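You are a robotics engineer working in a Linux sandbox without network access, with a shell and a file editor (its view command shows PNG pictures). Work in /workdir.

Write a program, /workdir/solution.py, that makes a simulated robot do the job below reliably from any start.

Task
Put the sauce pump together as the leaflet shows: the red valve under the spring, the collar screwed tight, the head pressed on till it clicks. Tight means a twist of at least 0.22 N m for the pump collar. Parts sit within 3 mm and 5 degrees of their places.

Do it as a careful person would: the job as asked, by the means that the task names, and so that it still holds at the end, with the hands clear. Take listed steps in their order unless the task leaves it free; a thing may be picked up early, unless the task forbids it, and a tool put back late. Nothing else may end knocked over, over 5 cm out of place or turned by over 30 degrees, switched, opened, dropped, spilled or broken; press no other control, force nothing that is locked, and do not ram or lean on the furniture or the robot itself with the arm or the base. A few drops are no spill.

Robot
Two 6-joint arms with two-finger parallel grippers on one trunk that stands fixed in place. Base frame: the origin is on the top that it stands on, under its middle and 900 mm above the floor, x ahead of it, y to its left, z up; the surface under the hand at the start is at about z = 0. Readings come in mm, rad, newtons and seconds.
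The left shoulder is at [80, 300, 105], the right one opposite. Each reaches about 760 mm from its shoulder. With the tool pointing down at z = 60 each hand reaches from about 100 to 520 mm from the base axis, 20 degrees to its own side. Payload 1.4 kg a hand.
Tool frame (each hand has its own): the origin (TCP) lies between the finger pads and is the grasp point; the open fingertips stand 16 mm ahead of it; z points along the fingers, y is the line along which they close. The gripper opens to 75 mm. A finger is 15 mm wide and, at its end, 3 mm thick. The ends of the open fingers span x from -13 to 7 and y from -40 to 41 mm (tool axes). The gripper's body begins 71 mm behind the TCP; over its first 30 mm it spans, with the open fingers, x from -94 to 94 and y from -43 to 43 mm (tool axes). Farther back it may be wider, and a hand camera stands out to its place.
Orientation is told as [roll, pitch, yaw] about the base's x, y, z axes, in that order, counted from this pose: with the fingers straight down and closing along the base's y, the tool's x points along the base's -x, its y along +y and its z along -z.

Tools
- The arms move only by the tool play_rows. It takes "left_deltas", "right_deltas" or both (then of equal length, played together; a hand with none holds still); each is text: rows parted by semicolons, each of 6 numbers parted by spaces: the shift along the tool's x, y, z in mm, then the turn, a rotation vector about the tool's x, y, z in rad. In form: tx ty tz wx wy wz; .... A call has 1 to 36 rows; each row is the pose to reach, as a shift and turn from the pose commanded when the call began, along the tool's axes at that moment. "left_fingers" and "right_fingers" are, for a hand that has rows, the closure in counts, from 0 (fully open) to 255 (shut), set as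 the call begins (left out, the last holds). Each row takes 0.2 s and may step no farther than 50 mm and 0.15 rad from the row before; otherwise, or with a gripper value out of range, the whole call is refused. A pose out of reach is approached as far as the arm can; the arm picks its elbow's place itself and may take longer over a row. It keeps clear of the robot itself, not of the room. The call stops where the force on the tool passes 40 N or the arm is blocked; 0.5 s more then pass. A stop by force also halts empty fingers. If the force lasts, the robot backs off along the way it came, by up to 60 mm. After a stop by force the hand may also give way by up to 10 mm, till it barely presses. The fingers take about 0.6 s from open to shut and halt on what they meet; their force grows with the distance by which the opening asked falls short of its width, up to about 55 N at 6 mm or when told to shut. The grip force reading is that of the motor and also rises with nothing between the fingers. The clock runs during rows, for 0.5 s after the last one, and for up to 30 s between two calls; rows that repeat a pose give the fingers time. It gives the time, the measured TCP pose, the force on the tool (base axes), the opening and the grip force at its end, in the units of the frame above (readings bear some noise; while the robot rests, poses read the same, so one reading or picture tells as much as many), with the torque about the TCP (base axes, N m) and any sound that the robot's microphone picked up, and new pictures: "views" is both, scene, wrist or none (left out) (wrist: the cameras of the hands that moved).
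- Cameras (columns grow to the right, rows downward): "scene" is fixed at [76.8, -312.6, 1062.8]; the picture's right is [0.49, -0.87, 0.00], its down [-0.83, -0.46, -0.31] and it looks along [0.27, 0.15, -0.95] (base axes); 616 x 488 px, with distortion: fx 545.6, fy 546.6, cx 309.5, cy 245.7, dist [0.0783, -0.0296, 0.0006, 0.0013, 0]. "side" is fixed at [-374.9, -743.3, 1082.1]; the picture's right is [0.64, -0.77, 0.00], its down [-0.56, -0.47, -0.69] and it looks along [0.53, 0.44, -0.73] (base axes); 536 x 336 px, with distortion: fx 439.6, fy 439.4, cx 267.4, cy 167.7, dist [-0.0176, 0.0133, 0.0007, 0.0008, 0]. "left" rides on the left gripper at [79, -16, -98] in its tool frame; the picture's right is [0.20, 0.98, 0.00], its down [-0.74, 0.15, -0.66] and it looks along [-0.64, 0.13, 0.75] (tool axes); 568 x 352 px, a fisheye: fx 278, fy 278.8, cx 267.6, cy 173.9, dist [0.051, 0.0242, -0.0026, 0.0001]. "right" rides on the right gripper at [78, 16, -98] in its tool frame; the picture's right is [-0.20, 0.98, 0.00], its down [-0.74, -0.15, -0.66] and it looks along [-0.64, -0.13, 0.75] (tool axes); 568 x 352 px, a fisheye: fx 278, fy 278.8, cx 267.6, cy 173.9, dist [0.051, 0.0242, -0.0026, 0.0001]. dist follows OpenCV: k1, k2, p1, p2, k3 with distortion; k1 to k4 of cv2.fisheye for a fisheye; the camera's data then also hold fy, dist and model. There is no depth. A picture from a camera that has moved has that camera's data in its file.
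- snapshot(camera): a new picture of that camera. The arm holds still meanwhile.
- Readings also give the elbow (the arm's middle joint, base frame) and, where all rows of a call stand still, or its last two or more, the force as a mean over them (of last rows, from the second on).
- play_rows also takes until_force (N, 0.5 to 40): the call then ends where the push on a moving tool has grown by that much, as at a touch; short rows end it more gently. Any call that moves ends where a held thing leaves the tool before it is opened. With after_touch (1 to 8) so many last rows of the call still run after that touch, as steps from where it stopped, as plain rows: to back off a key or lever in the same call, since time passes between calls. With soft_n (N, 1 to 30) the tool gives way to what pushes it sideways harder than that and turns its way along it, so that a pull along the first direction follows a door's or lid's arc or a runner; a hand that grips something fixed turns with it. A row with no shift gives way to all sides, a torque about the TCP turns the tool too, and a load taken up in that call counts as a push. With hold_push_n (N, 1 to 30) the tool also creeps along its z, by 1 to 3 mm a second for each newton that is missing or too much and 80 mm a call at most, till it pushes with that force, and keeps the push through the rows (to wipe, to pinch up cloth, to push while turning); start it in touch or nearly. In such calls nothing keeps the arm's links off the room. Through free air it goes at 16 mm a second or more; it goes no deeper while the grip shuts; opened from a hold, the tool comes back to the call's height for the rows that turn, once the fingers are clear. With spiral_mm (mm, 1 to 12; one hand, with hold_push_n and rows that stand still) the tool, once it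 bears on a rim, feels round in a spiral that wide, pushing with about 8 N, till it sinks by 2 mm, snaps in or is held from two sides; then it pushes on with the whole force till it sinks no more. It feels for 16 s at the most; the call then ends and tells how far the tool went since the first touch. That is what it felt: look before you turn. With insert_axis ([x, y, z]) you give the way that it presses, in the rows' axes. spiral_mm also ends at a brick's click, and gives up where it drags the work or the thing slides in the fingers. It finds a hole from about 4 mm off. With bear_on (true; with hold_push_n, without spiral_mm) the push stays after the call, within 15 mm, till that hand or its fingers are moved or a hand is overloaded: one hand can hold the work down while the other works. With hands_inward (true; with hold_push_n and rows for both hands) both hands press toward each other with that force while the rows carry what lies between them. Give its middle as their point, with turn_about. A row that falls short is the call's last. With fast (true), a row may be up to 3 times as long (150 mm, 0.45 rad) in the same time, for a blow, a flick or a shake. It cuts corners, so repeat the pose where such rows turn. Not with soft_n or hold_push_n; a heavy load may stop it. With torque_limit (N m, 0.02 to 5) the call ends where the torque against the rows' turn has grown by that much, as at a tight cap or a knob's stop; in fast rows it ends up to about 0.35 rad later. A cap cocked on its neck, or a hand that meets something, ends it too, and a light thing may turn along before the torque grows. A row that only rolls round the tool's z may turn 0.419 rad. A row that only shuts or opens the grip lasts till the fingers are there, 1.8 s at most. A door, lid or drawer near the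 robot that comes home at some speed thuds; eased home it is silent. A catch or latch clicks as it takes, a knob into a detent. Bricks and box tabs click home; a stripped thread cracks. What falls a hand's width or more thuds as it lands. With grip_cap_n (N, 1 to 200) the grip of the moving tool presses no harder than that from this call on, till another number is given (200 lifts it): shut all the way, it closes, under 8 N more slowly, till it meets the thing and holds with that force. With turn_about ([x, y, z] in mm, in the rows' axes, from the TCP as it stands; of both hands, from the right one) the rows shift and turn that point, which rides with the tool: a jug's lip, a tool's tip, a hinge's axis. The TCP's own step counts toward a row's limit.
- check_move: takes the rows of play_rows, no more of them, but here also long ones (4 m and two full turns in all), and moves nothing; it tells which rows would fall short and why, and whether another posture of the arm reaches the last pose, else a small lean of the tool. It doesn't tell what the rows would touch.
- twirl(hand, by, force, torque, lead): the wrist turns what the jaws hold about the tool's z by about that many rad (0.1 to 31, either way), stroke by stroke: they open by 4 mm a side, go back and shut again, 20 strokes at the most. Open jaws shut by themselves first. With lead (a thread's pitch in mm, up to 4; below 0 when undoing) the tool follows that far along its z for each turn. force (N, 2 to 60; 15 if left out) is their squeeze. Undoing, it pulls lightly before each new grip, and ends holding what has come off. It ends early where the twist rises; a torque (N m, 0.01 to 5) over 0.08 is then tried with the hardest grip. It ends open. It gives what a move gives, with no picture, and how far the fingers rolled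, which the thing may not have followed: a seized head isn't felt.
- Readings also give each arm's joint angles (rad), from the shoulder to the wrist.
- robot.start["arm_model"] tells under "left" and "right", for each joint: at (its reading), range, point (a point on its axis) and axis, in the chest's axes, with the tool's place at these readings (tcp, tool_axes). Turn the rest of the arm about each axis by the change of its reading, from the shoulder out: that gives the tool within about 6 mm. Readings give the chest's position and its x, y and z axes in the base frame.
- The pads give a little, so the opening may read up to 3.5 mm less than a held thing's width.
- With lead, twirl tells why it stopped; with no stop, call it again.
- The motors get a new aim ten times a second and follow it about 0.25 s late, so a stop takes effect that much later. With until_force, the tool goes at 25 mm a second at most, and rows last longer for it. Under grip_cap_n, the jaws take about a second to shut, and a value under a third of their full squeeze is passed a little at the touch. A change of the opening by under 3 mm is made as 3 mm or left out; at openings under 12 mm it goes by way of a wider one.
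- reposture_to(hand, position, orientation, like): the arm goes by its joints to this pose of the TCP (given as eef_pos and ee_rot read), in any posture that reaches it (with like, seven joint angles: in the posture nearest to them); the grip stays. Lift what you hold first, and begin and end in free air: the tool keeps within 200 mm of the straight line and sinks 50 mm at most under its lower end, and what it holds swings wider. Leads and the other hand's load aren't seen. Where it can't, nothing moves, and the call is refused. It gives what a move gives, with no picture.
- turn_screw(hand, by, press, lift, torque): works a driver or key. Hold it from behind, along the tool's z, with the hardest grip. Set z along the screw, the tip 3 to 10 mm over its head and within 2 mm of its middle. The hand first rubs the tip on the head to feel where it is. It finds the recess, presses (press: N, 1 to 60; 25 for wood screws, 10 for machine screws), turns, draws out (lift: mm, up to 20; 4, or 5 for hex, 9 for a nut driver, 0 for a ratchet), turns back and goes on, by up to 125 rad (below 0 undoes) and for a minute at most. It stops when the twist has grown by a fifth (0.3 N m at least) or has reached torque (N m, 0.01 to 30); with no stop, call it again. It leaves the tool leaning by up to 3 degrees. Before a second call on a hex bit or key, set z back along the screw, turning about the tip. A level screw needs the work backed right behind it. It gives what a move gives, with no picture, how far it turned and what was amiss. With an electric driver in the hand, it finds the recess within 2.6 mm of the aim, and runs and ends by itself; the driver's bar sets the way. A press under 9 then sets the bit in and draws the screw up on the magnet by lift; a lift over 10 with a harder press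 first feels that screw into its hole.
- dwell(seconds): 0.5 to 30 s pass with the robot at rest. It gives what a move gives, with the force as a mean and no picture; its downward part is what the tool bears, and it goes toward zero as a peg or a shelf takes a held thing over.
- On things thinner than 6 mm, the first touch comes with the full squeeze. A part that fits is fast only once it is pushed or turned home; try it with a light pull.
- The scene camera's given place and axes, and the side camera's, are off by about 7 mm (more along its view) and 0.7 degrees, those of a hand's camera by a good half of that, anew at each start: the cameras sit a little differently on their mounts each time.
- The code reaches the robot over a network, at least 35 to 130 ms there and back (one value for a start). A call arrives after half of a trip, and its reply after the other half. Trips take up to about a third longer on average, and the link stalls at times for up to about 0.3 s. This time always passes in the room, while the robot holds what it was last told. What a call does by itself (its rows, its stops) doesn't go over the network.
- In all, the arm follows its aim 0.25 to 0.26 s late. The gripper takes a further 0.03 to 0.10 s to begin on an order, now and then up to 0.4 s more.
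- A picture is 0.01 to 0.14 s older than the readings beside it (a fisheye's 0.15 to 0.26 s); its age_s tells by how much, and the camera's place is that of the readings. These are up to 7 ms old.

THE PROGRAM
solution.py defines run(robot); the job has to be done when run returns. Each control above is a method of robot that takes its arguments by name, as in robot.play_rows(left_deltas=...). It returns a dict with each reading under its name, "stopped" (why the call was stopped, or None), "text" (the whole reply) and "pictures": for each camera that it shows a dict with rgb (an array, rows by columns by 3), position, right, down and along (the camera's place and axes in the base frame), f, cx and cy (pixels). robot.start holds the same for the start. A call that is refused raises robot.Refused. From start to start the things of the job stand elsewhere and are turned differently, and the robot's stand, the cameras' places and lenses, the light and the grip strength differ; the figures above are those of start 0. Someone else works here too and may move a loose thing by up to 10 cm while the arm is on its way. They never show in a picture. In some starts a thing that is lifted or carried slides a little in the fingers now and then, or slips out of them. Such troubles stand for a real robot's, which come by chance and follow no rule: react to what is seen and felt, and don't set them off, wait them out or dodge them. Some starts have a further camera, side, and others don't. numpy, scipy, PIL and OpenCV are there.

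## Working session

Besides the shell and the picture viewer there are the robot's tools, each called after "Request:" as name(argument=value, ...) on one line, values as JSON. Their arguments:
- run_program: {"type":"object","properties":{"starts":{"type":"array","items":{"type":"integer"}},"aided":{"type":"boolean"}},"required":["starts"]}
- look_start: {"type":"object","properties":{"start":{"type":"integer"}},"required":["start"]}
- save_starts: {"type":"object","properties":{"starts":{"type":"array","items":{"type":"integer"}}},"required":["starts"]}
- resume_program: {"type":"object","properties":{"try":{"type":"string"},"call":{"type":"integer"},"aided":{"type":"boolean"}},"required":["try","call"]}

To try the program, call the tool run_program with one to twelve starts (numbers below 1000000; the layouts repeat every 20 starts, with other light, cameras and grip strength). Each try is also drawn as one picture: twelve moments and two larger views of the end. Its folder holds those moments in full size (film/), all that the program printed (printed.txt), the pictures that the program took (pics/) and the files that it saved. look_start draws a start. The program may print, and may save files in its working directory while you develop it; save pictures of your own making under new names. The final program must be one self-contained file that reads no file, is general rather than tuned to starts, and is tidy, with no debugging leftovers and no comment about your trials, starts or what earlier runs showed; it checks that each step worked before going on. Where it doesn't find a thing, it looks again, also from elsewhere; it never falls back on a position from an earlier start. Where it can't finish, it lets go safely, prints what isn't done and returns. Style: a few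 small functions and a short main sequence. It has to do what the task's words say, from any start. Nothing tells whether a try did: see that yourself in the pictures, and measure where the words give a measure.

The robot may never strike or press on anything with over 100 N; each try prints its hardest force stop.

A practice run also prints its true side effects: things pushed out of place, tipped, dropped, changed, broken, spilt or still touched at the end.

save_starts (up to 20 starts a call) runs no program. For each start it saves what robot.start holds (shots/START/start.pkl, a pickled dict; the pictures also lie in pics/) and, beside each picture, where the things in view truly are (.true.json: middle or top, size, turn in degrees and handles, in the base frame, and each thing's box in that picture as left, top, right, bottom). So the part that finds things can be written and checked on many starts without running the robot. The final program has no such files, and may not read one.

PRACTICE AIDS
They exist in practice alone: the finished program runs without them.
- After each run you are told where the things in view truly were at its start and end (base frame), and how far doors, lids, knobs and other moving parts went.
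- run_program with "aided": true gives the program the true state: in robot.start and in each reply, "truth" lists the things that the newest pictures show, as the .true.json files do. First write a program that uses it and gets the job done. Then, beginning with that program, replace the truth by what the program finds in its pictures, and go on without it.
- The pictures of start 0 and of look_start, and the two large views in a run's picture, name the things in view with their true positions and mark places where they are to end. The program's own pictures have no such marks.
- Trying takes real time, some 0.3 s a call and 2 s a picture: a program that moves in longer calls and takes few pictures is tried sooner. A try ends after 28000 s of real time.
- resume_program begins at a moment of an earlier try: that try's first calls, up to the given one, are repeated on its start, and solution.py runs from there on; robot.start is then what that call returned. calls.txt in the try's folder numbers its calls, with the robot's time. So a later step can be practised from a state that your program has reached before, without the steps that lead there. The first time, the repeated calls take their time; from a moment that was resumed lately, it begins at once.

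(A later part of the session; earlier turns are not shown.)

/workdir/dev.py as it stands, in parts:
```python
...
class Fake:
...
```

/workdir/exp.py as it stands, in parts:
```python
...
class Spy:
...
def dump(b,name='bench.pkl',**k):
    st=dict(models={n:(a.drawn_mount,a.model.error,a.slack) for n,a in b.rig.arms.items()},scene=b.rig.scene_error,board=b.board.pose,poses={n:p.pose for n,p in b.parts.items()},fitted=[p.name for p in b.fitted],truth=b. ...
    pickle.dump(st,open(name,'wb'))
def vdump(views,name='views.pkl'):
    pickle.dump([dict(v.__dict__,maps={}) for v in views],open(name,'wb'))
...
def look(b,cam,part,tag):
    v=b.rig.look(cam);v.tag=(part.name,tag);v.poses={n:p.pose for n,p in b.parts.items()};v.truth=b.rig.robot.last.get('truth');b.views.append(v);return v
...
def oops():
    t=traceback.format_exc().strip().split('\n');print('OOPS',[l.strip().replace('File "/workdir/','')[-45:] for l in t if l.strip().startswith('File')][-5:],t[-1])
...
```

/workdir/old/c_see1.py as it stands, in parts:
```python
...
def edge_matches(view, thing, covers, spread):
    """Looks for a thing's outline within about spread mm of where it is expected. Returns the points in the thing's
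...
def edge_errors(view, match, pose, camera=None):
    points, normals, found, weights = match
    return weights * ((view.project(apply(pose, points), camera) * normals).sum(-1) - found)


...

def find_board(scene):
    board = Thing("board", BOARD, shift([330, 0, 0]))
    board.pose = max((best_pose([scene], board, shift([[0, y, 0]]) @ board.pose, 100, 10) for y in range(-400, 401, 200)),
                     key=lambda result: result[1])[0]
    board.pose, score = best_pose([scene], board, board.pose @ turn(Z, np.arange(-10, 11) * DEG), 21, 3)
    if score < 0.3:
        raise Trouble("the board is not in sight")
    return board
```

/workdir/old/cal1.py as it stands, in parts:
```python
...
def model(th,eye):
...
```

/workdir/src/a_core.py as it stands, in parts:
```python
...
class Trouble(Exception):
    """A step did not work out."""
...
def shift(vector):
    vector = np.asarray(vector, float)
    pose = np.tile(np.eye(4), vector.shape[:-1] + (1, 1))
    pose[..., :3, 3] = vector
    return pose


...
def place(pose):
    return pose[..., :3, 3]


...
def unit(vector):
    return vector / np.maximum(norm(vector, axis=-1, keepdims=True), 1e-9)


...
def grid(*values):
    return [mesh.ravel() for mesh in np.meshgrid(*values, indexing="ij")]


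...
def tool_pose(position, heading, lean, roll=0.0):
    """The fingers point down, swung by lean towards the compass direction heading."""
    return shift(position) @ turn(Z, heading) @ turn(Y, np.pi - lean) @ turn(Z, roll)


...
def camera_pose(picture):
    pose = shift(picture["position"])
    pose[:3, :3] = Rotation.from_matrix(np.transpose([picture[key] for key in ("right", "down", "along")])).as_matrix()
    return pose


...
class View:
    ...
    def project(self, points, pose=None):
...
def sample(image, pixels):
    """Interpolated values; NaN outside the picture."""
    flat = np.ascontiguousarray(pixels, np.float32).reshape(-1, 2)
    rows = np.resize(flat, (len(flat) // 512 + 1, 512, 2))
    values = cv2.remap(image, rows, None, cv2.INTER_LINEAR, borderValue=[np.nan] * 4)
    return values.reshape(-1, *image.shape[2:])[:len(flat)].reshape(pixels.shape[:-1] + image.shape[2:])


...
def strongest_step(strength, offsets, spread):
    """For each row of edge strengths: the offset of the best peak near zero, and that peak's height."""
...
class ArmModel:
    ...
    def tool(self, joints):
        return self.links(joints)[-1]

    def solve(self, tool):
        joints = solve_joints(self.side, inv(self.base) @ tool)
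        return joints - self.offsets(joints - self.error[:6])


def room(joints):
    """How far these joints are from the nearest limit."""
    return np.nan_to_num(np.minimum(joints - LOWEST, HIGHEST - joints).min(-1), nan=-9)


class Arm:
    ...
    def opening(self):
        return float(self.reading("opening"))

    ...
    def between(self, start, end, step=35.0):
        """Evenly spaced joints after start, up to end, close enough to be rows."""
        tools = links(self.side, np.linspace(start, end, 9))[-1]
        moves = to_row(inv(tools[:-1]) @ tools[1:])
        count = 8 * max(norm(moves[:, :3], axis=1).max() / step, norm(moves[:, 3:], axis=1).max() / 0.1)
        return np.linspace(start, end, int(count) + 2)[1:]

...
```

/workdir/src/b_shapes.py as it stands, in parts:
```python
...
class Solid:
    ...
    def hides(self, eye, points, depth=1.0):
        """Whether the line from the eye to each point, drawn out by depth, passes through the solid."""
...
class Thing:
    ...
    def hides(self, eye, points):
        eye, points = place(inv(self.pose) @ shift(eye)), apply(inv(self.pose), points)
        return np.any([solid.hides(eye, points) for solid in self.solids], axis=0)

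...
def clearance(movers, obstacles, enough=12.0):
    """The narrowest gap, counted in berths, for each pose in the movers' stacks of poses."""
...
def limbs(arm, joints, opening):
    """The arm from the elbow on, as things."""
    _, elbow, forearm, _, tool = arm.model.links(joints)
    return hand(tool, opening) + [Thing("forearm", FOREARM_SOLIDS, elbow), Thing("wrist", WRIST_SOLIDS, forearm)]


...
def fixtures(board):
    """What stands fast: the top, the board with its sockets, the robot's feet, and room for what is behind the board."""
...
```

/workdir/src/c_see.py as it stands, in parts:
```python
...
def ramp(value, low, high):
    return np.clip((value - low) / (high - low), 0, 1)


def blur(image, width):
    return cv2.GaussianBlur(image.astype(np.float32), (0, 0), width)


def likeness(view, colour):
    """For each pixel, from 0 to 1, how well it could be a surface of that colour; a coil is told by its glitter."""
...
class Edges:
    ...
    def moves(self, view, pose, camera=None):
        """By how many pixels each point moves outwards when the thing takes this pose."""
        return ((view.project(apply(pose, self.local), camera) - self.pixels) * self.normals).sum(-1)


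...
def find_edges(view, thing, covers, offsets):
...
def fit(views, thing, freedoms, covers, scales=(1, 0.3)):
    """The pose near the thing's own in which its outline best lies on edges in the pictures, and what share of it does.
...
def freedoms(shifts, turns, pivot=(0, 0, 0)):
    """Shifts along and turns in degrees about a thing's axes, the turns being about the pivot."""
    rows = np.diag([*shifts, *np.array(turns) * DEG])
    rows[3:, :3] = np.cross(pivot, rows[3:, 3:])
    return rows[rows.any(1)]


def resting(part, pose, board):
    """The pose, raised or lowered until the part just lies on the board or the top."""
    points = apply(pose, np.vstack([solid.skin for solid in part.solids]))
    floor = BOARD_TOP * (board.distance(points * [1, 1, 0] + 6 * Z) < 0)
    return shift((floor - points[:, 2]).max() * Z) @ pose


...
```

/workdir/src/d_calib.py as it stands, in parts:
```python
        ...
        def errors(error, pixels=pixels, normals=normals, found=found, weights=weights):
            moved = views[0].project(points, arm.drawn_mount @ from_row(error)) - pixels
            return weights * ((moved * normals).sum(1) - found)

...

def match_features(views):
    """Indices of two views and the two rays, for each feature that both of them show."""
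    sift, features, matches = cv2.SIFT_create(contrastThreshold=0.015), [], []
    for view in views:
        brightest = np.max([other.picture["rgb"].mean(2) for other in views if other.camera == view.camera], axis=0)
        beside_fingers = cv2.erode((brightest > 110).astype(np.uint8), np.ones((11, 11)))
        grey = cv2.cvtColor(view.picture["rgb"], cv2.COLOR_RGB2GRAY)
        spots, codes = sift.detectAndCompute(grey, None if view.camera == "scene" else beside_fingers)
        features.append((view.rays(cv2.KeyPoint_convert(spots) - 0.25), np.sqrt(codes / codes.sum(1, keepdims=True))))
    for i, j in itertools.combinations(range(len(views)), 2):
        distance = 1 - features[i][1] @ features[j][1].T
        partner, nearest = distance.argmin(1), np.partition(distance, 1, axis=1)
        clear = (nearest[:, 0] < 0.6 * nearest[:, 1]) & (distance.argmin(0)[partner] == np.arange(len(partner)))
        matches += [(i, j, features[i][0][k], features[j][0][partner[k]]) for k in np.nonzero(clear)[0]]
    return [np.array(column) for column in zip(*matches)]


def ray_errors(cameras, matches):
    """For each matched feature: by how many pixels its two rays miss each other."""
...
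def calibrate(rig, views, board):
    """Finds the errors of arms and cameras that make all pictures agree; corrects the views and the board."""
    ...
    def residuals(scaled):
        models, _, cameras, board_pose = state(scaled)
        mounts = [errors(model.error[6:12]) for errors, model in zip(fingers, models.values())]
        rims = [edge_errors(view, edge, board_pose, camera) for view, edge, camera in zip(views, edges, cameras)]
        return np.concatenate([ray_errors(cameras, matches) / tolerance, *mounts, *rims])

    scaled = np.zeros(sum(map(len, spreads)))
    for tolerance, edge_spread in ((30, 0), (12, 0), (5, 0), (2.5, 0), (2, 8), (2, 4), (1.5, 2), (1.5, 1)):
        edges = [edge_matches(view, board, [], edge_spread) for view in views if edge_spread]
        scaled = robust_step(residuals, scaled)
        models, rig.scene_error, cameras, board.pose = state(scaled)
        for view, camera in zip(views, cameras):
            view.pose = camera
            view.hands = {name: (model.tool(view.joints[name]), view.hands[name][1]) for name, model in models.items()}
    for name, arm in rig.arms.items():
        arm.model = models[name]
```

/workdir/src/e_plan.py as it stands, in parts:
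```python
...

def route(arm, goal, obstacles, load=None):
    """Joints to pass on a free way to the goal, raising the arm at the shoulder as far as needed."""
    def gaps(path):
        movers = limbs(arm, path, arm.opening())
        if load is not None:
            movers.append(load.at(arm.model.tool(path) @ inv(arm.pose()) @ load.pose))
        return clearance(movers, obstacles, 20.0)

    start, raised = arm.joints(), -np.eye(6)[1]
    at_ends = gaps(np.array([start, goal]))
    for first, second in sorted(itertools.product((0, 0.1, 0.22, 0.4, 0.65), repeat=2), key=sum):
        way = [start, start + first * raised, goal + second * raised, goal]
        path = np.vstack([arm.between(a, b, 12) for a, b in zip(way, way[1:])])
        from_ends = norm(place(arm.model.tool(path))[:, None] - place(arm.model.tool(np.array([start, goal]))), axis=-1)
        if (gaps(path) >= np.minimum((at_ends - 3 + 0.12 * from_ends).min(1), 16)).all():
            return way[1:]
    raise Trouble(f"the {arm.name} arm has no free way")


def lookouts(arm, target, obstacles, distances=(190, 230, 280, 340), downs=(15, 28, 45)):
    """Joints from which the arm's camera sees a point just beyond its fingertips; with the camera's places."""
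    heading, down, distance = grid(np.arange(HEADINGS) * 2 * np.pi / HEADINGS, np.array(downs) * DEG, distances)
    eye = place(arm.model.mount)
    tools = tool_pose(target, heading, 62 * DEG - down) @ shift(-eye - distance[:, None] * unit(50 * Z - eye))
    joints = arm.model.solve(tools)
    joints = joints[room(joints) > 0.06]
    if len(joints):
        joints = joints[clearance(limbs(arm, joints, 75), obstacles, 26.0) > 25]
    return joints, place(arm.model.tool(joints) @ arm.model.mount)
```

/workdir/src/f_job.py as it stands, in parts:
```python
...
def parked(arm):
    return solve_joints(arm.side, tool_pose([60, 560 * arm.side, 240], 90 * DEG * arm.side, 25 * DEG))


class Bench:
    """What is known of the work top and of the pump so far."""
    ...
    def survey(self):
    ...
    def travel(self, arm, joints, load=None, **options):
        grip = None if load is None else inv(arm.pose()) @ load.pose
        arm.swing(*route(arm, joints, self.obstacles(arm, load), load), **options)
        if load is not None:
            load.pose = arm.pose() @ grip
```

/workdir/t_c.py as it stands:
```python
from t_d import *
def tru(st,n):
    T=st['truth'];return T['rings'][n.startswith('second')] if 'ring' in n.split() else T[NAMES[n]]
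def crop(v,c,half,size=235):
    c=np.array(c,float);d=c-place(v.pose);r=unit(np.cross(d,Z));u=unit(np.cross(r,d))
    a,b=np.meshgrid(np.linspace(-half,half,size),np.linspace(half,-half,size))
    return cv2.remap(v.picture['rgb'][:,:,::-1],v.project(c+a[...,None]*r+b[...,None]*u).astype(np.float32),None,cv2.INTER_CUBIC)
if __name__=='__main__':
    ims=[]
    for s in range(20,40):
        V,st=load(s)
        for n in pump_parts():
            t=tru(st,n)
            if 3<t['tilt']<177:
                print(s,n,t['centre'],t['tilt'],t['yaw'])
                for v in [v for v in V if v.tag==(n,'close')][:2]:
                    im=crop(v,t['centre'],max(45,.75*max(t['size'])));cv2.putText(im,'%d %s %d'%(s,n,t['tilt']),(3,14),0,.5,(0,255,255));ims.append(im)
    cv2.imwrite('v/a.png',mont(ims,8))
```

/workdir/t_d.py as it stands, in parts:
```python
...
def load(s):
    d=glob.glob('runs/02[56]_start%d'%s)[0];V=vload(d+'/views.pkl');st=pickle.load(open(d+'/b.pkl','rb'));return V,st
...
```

```bash
cd /workdir; ls runs/020_start19 | head -20; python - <<'E'
import re
p='src/c_see.py';s=open(p).read()
s=s.replace('''def resting(part''','''def find_board(scene):
    points = np.transpose(grid(np.arange(50, 650, 5), np.arange(-650, 650, 5), [BOARD_TOP]))
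    blue = np.nan_to_num(sample(likeness(scene, "blue"), scene.project(points))).reshape(120, -1)
    middle = points[cv2.blur(blue, (124, 52), borderType=cv2.BORDER_CONSTANT).argmax()]
    board = Thing("board", BOARD, shift(middle * [1, 1, 0]))
    pose, score = fit([scene], board, freedoms((25, 25, 15), (0, 0, 3)), [])
    if score < 0.15:
        raise Trouble("the board is not in sight")
    return board.at(shift(-pose[2, 3] * Z) @ pose)


def resting(part''')
open(p,'w').write(s)
p='src/d_calib.py';s=open(p).read()
s=s.replace('''def match_features(''','''def rim_errors(view, board, spread):
    """Finds the board's rim within about spread mm; returns its pixel errors as a function of board's and camera's pose."""
    reach = max(1.5, spread * view.picture["f"] / norm(place(board.pose) - place(view.pose)))
    offsets = np.arange(-2 * reach - 2, 2 * reach + 2.1, 0.5)
    edges = find_edges(view, board, [], offsets)
    found, strength = strongest_step(edges.signs, offsets, reach)
    return lambda pose, camera: ramp(strength, 0.1, 0.5) / reach * (edges.moves(view, pose, camera) - found)


def match_features(''')
s=s.replace('''        rims = [edge_errors(view, edge, board_pose, camera) for view, edge, camera in zip(views, edges, cameras)]
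        return np.concatenate([ray_errors(cameras, matches) / tolerance, *mounts, *rims])''','''        edges = [errors(board_pose, camera) for errors, camera in zip(rims, cameras)]
        return np.concatenate([ray_errors(cameras, matches) / tolerance, *mounts, *edges])''')
s=s.replace("edges = [edge_matches(view, board, [], edge_spread) for view in views if edge_spread]","rims = [rim_errors(view, board, edge_spread) for view in views if edge_spread]")
open(p,'w').write(s)
E
cat t_cal2.py | head -40; grep -n "def " t_*.py | head -40; cat runs/020_start19/printed.txt | head -40
```

```text
b_screw.pkl
calls.txt
film
film.png
pics
printed.txt
solution.py
views.pkl
import dev
from dev import *
import warnings;warnings.simplefilter('ignore')
ims=[]
for run,s in [('006',16),('006',9)]:
  for fix in(0,1):
    L=pickle.load(open(f'runs/{run}_start{s}/log.pkl','rb'))
    rig,V=replay(L,lambda r:r.get('tag')=='cal' or 'scene' in r['pictures'])
    th={t['name']:t for r in L for t in r['truth']}
    board=find_board(V[0]);dev.BOARD_SPREAD[:]=[30,30,.01,1e-5,1e-5,.05]
    if fix:
        t=th['pump drying board'];board.pose=shift([*t['centre'][:2],0])@turn(Z,t['yaw']*DEG);dev.BOARD_SPREAD[:]=[.02,.02,.01,1e-5,1e-5,.01]
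    calibrate(rig,V,board);print(s,place(board.pose),yaw(board.pose)/DEG,rig.scene_error[:3],rig.scene_error[3:]/DEG)
    for a in rig.arms.values(): print('  ',a.error[:6]/DEG,a.error[6:9],a.error[9:]/DEG)
    print('  stray',rig.stray.std(0)/DEG)
    m=match_features(V);miss=ray_errors(np.array([v.pose for v in V]),m)
    E=[edge_matches(v,board,[],1) for v in V]
    print('  miss',np.median(abs(miss)),(abs(miss)<.6).sum(),np.array([np.median(abs(edge_errors(v,e,board.pose)/(e[3]+1e-9))[e[3]>.2]) for v,e in zip(V,E)]))
    for k in (0,3,4,12):
      if s==16:
        v=V[k];e=E[k]
        im=v.picture['rgb'][:,:,::-1].copy()
        if k==0: im=cv2.resize(im[170:370,230:552],None,fx=1.76,fy=1.76)
        f=(lambda u:(u-[230,170]+.5)*1.76-.5) if k==0 else (lambda u:u)
        for u,w in zip(v.project(apply(board.pose,e[0])),e[3]): cv2.circle(im,tuple(int(round(x)) for x in f(u)),1,(0,0,255) if w>.2 else (255,0,255),-1)
        for n,w,h,z in(('sauce crock',112,112,112),('crock lid',114,114,22)):
            t=th[n];S=slab(w,h,10,z-1,z);P=apply(shift([*t['centre'][:2],0])@turn(Z,t['yaw']*DEG),S.points[S.points[:,2]==z])
            for u in v.project(P):
                if np.abs(u).max()<2000: cv2.circle(im,tuple(int(round(x)) for x in f(u)),1,(0,255,0),-1)
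        ims.append(im[::-1,::-1].copy())
cv2.imwrite('v/a.png',mont([ims[i] for i in (0,2,3,4,6,7)],3,(568,352)))
t_c.py:2:def tru(st,n):
t_c.py:4:def crop(v,c,half,size=235):
t_col.py:2:def truth_pose(p,t,st):
t_col.py:8:def gauge(st):
t_col.py:10:def board_colour(v,st):
t_d.py:2:def load(s):
t_f.py:4:def pick(V,s):
t_f.py:9:def err(p,pose,t,g):
t_f.py:15:def one(s):
t_free.py:4:def free(run,s):
t_free.py:17:    def setf(f):
t_free.py:27:    def res(x):
t_j.py:12:def res(d,gain,rho=0):
t_k.py:2:def jac(side,q):
t_reg.py:12:            def tl(e,Q): return shift(e[13:16])@links(s,Q+e[:6]+(e[12]+.004)*(np.sin(Q[:,1:2])-.3)*np.eye(6)[1])[-1]
t_reg.py:13:            def f(x):
plan 175 14.999999999999998 29.999999999999996 now 264.44890878691876
0 ['0.08', '0.03', '0.04', '0.06'] F [-0.3 -1.   7.3] [-0.33 -0.13 -0.43] collar [263.  32. 140.] y-51 t1 [127. 154.] 159.0 
1 ['0.03', '0.01', '0.01', '0.06'] F [2.3 1.2 2.5] [-0.15  0.13 -0.35] collar [264.  31. 139.] y-168 t0 [126. 152.] 159.0 
2 ['0.06', '0.02', '0.05', '0.04'] F [-1.   1.2  0.4] [-0.03 -0.06 -0.74] collar [264.  32. 138.] y72 t0 [125. 151.] 159.0 
3 ['0.08', '0.05', '0.07', '0.05'] F [-1.1  1.4  0.8] [-0.31 -0.49 -0.45] collar [264.  31. 138.] y-47 t0 [124. 151.] 159.0 
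4 ['0.05', '0.03', '0.09', '0.06'] F [-2.5  1.8 -2.5] [ 0.7   0.33 -0.65] collar [264.  31. 137.] y-166 t1 [124. 150.] 159.0 
5 ['0.08', '0.07', '0.08', '0.06'] F [ 0.4 -1.  -0.4] [-0.87 -0.67 -0.33] collar [264.  32. 136.] y73 t1 [123. 149.] 159.0 
6 ['0.10', '0.05', '0.05', '0.08'] F [-1.8  1.5  0. ] [-0.05 -0.09 -0.24] collar [264.  32. 135.] y-45 t0 [122. 149.] 159.0 
7 ['0.07', '0.07', '0.06', '0.06'] F [-0.7  0.  -0.3] [-0.1   0.24 -0.34] collar [263.  31. 135.] y-163 t1 [121. 148.] 159.0 
8 ['0.04', '0.06', '0.05', '0.08'] F [1.2 1.8 5.8] [-0.46 -0.07 -0.74] collar [264.  32. 133.] y79 t0 [120. 146.] 159.0 
552
```

```bash
cd /workdir; cat runs/020_start19/solution.py; cat > /tmp/p.py <<'E'
p='src/e_plan.py';s=open(p).read()
s=s[:s.index('def route(')]+'''def route(arm, goal, obstacles, load=None):
    """Joints to pass on a free way to the goal: straight, or raised at the shoulder, or by ever wider detours."""
    def gaps(path):
        movers = limbs(arm, path, arm.opening())
        if load is not None:
            movers.append(load.at(arm.model.tool(path) @ inv(arm.pose()) @ load.pose))
        return clearance(movers, obstacles, 20.0)

    def free(a, b):
        path = arm.between(a, b, 12)
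        from_ends = norm(place(arm.model.tool(path))[:, None] - place(arm.model.tool(ends)), axis=-1)
        return room(b) > 0.02 and (gaps(path) >= np.minimum((at_ends - 3 + 0.1 * from_ends).min(1), 14)).all()

    ends, random = np.array([arm.joints(), goal]), np.random.default_rng(0)
    at_ends, trees = gaps(ends), [[[ends[0]]], [[goal]]]
    if free(*ends):
        return [goal]
    for attempt in range(240):
        own, other = trees[attempt % 2], trees[1 - attempt % 2]
        way = own[random.integers(len(own)) * (attempt > 20)]
        stop = way[-1] - min(0.12 * (attempt // 2 + 1), 0.6) * np.eye(6)[1] if attempt < 10 else \\
            way[-1] + random.normal([0, -0.2, 0, 0, 0, 0], 0.3)
        if free(way[-1], stop):
            own.append(way + [stop])
            for rest in sorted(other, key=lambda rest: norm(rest[-1] - stop))[:3]:
                if free(stop, rest[-1]):
                    return (own[-1] + rest[::-1])[::1 - 2 * (attempt % 2)][1:]
    raise Trouble(f"the {arm.name} arm has no free way")


def lookouts(arm, target, distances):
    """Joints from which the arm's camera sees a point just beyond its fingertips; with the camera's places."""
    heading, lean, roll, distance = grid(np.arange(0, 360, 12) * DEG, np.arange(5, 70, 10) * DEG,
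                                         np.arange(-100, 101, 50) * DEG, distances)
    eye = place(arm.model.mount)
    joints = arm.model.solve(tool_pose(target, heading, lean, roll) @ shift(-eye - distance[:, None] * unit(55 * Z - eye)))
    joints = joints[room(joints) > 0.08]
    return joints, place(arm.model.tool(joints) @ arm.model.mount)
'''
open(p,'w').write(s)
p='src/f_job.py';s=open(p).read()
s+='''
    def look_at(self, arm, target, down, near, apart=None, without=()):
        """Takes a picture of the target, looking down by about that angle from about as near as told, and as nearly
        as may be at right angles to the view from the place apart. Returns None if the arm has no such view."""
        joints, eyes = lookouts(arm, target, near + np.array([0, 35, 80, 140]))
        lines = unit(eyes - target)
        costs = abs(np.arcsin(lines[:, 2]) / DEG - down) / 15 + norm(eyes - target, axis=1) / 70 + abs(joints[:, 5]) / 4
        if apart is not None:
            costs += 3 * abs(unit(lines[:, :2]) @ unit((apart - target)[:2]))
        obstacles = self.obstacles(arm)
        for cover in self.obstacles(arm, *without):
            costs += 5 * cover.hides(target, eyes) * (cover.distance(target[None]) > 0)
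        joints = joints[np.argsort(costs)]
        for batch in np.array_split(joints, len(joints) // 60 + 1):
            for goal in batch[clearance(limbs(arm, batch, 75), obstacles, 26.0) > 25][:1] if len(batch) else []:
                self.travel(arm, goal, opening=75)
                return self.rig.look(arm.name)
        return None

    def scan(self):
        """Pictures of the whole board from above, with nothing taken for granted about what stands on it."""
        self.fixtures.append(Thing("unknown", [box((-230, 200), (-400, 400), (0, 118))], self.board.pose))
        views, spots = [self.rig.look("scene")], place(self.board.pose @ shift(np.outer([270, 90, -90, -270], Y)))
        for arm in self.rig.arms.values():
            for spot in spots[::arm.side]:
                if arm.side * spot[1] > -200:
                    views.append(self.look_at(arm, spot, 55, 300))
            self.travel(arm, parked(arm))
        self.fixtures.pop()
        return [view for view in views if view]
'''
open(p,'w').write(s)
E
python /tmp/p.py; cat > solution.py <<'E'
import sys;sys.path.insert(0,'/workdir')
from exp import *
def run(robot):
    spy=Spy(robot);b=Bench(spy)
    try:
        t=time.process_time();b.survey();t1=time.process_time();S=b.scan();b.views+=S
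        print(len(S),spy.n,'cpu %.0f %.0f'%(t1-t,time.process_time()-t1),place(b.board.pose)[:2]-spy.truth['pump drying board']['centre'][:2]);dump(b,'b.pkl',n=spy.n)
    except Exception: oops()
    finally: vdump(b.views)
E
cat > t_s.py <<'E'
from t_col import *
for s in map(int,sys.argv[1:]):
    V,st=load(s);S=pickle.load(open('shots/0/start.pkl','rb'))
    rig=Rig(Fake(S))
    for n,a in rig.arms.items(): a.drawn_mount=st['models'][n][0]
    for v in V[:17]:
        v.pose=camera_pose(v.picture)
    t=time.process_time();b=find_board(V[0]);p0=place(b.pose);calibrate(rig,V[:17],b)
    print(s,p0-place(st['board']),place(b.pose)-place(st['board']),'%.1f'%(time.process_time()-t),[abs(a.model.error-st['models'][n][1])[:6].max().round(4)/DEG for n,a in rig.arms.items()])
E
python t_s.py 20 21 22 23 24 25 26 27
```

```text
import sys;sys.path.insert(0,'/workdir')
from exp import *
def run(robot):
    spy,b,st=resume(robot,'019_start19/b_collar_in.pkl')
    try:
        arm=b.rig.arms[st['arm']];o=b.rig.other(arm);grip,end=st['grip'],st['end'];part=b.parts['collar']
        arm.slide(shift(3*Z)@arm.pose());arm.grip(60);centre=place(arm.pose()@grip@shift(19*Z))
        n,_,lean,h0=stroke_plan(b,centre,[arm]);print('plan',n*5,lean/DEG,h0/DEG,'now',yaw(arm.pose())/DEG+180)
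        span=min(n*5-5,120)*DEG;h0=h0-(n*5*DEG-5*DEG-span)/2
        T=lambda h:tool_pose(centre,h,lean)@shift(-PINCH)
        def arc(h1,h2,**k):
            hs=np.linspace(h1,h2,int(abs(h2-h1)/.08)+2)[1:];p=arm.model.solve(T(hs));return arm.play([*p,p[-1],p[-1]],**k)
        b.travel(o,parked(o));hn=yaw(arm.pose())+np.pi;hn=h0+wrap(hn-h0);arm.slide(T(hn))
        for s in range(9):
            arc(hn,h0);hover(arm,T(h0),PINCH,.8,4);arm.grip(0);arm.nudge(-2*Z);out=[];hn=h0
            for k in range(4):
                r=arc(hn,hn-span/4,torque_limit=.5);hn=h0+wrap(yaw(arm.pose())+np.pi-h0);out.append('%.2f'%arm.reading('torque')[2])
                if r['stopped']: break
            b.rig.look(arm.name);print(s,out,'F',arm.reading('ft_force'),place(arm.pose()@shift(PINCH))-centre,tt(b,'collar'),spy.truth['sauce crock']['yaw'],brief(r))
            arm.grip(58)
            if r['stopped']: break
        dump(b,'b_screw.pkl',n=spy.n,centre=centre,lean=lean,h0=h0,hn=hn,end=end,arm=arm.name);print(spy.n)
    except Exception: oops()
    finally: vdump(b.views)
20 [27.6  -0.99  0.  ] [-0.08 -0.64 -0.  ] 11.1 [np.float64(0.04583662361046586), np.float64(0.02291831180523293)]
21 [ 8.56 -6.34  0.  ] [-0.06 -0.26 -0.  ] 11.8 [np.float64(0.02291831180523293), np.float64(0.04583662361046586)]
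22 [6.91 2.66 0.  ] [ 0.01  0.02 -0.  ] 9.3 [np.float64(0.011459155902616465), np.float64(0.02291831180523293)]
23 [-11.6  -19.14   0.  ] [ 0.07 -0.17 -0.  ] 12.0 [np.float64(0.005729577951308232), np.float64(0.011459155902616465)]
24 [ 9.06 10.84  0.  ] [-0.03  0.61 -0.  ] 11.1 [np.float64(0.040107045659157625), np.float64(0.02291831180523293)]
25 [-5.21 -3.54  0.  ] [ 0.04 -0.16 -0.  ] 12.5 [np.float64(0.011459155902616465), np.float64(0.017188733853924696)]
26 [-7.25  4.09  0.  ] [-0.    0.07 -0.  ] 10.5 [np.float64(0.028647889756541162), np.float64(0.005729577951308232)]
27 [-11.24 -11.25   0.  ] [ 0.03 -0.07 -0.  ] 11.1 [np.float64(0.011459155902616465), np.float64(0.017188733853924696)]
```

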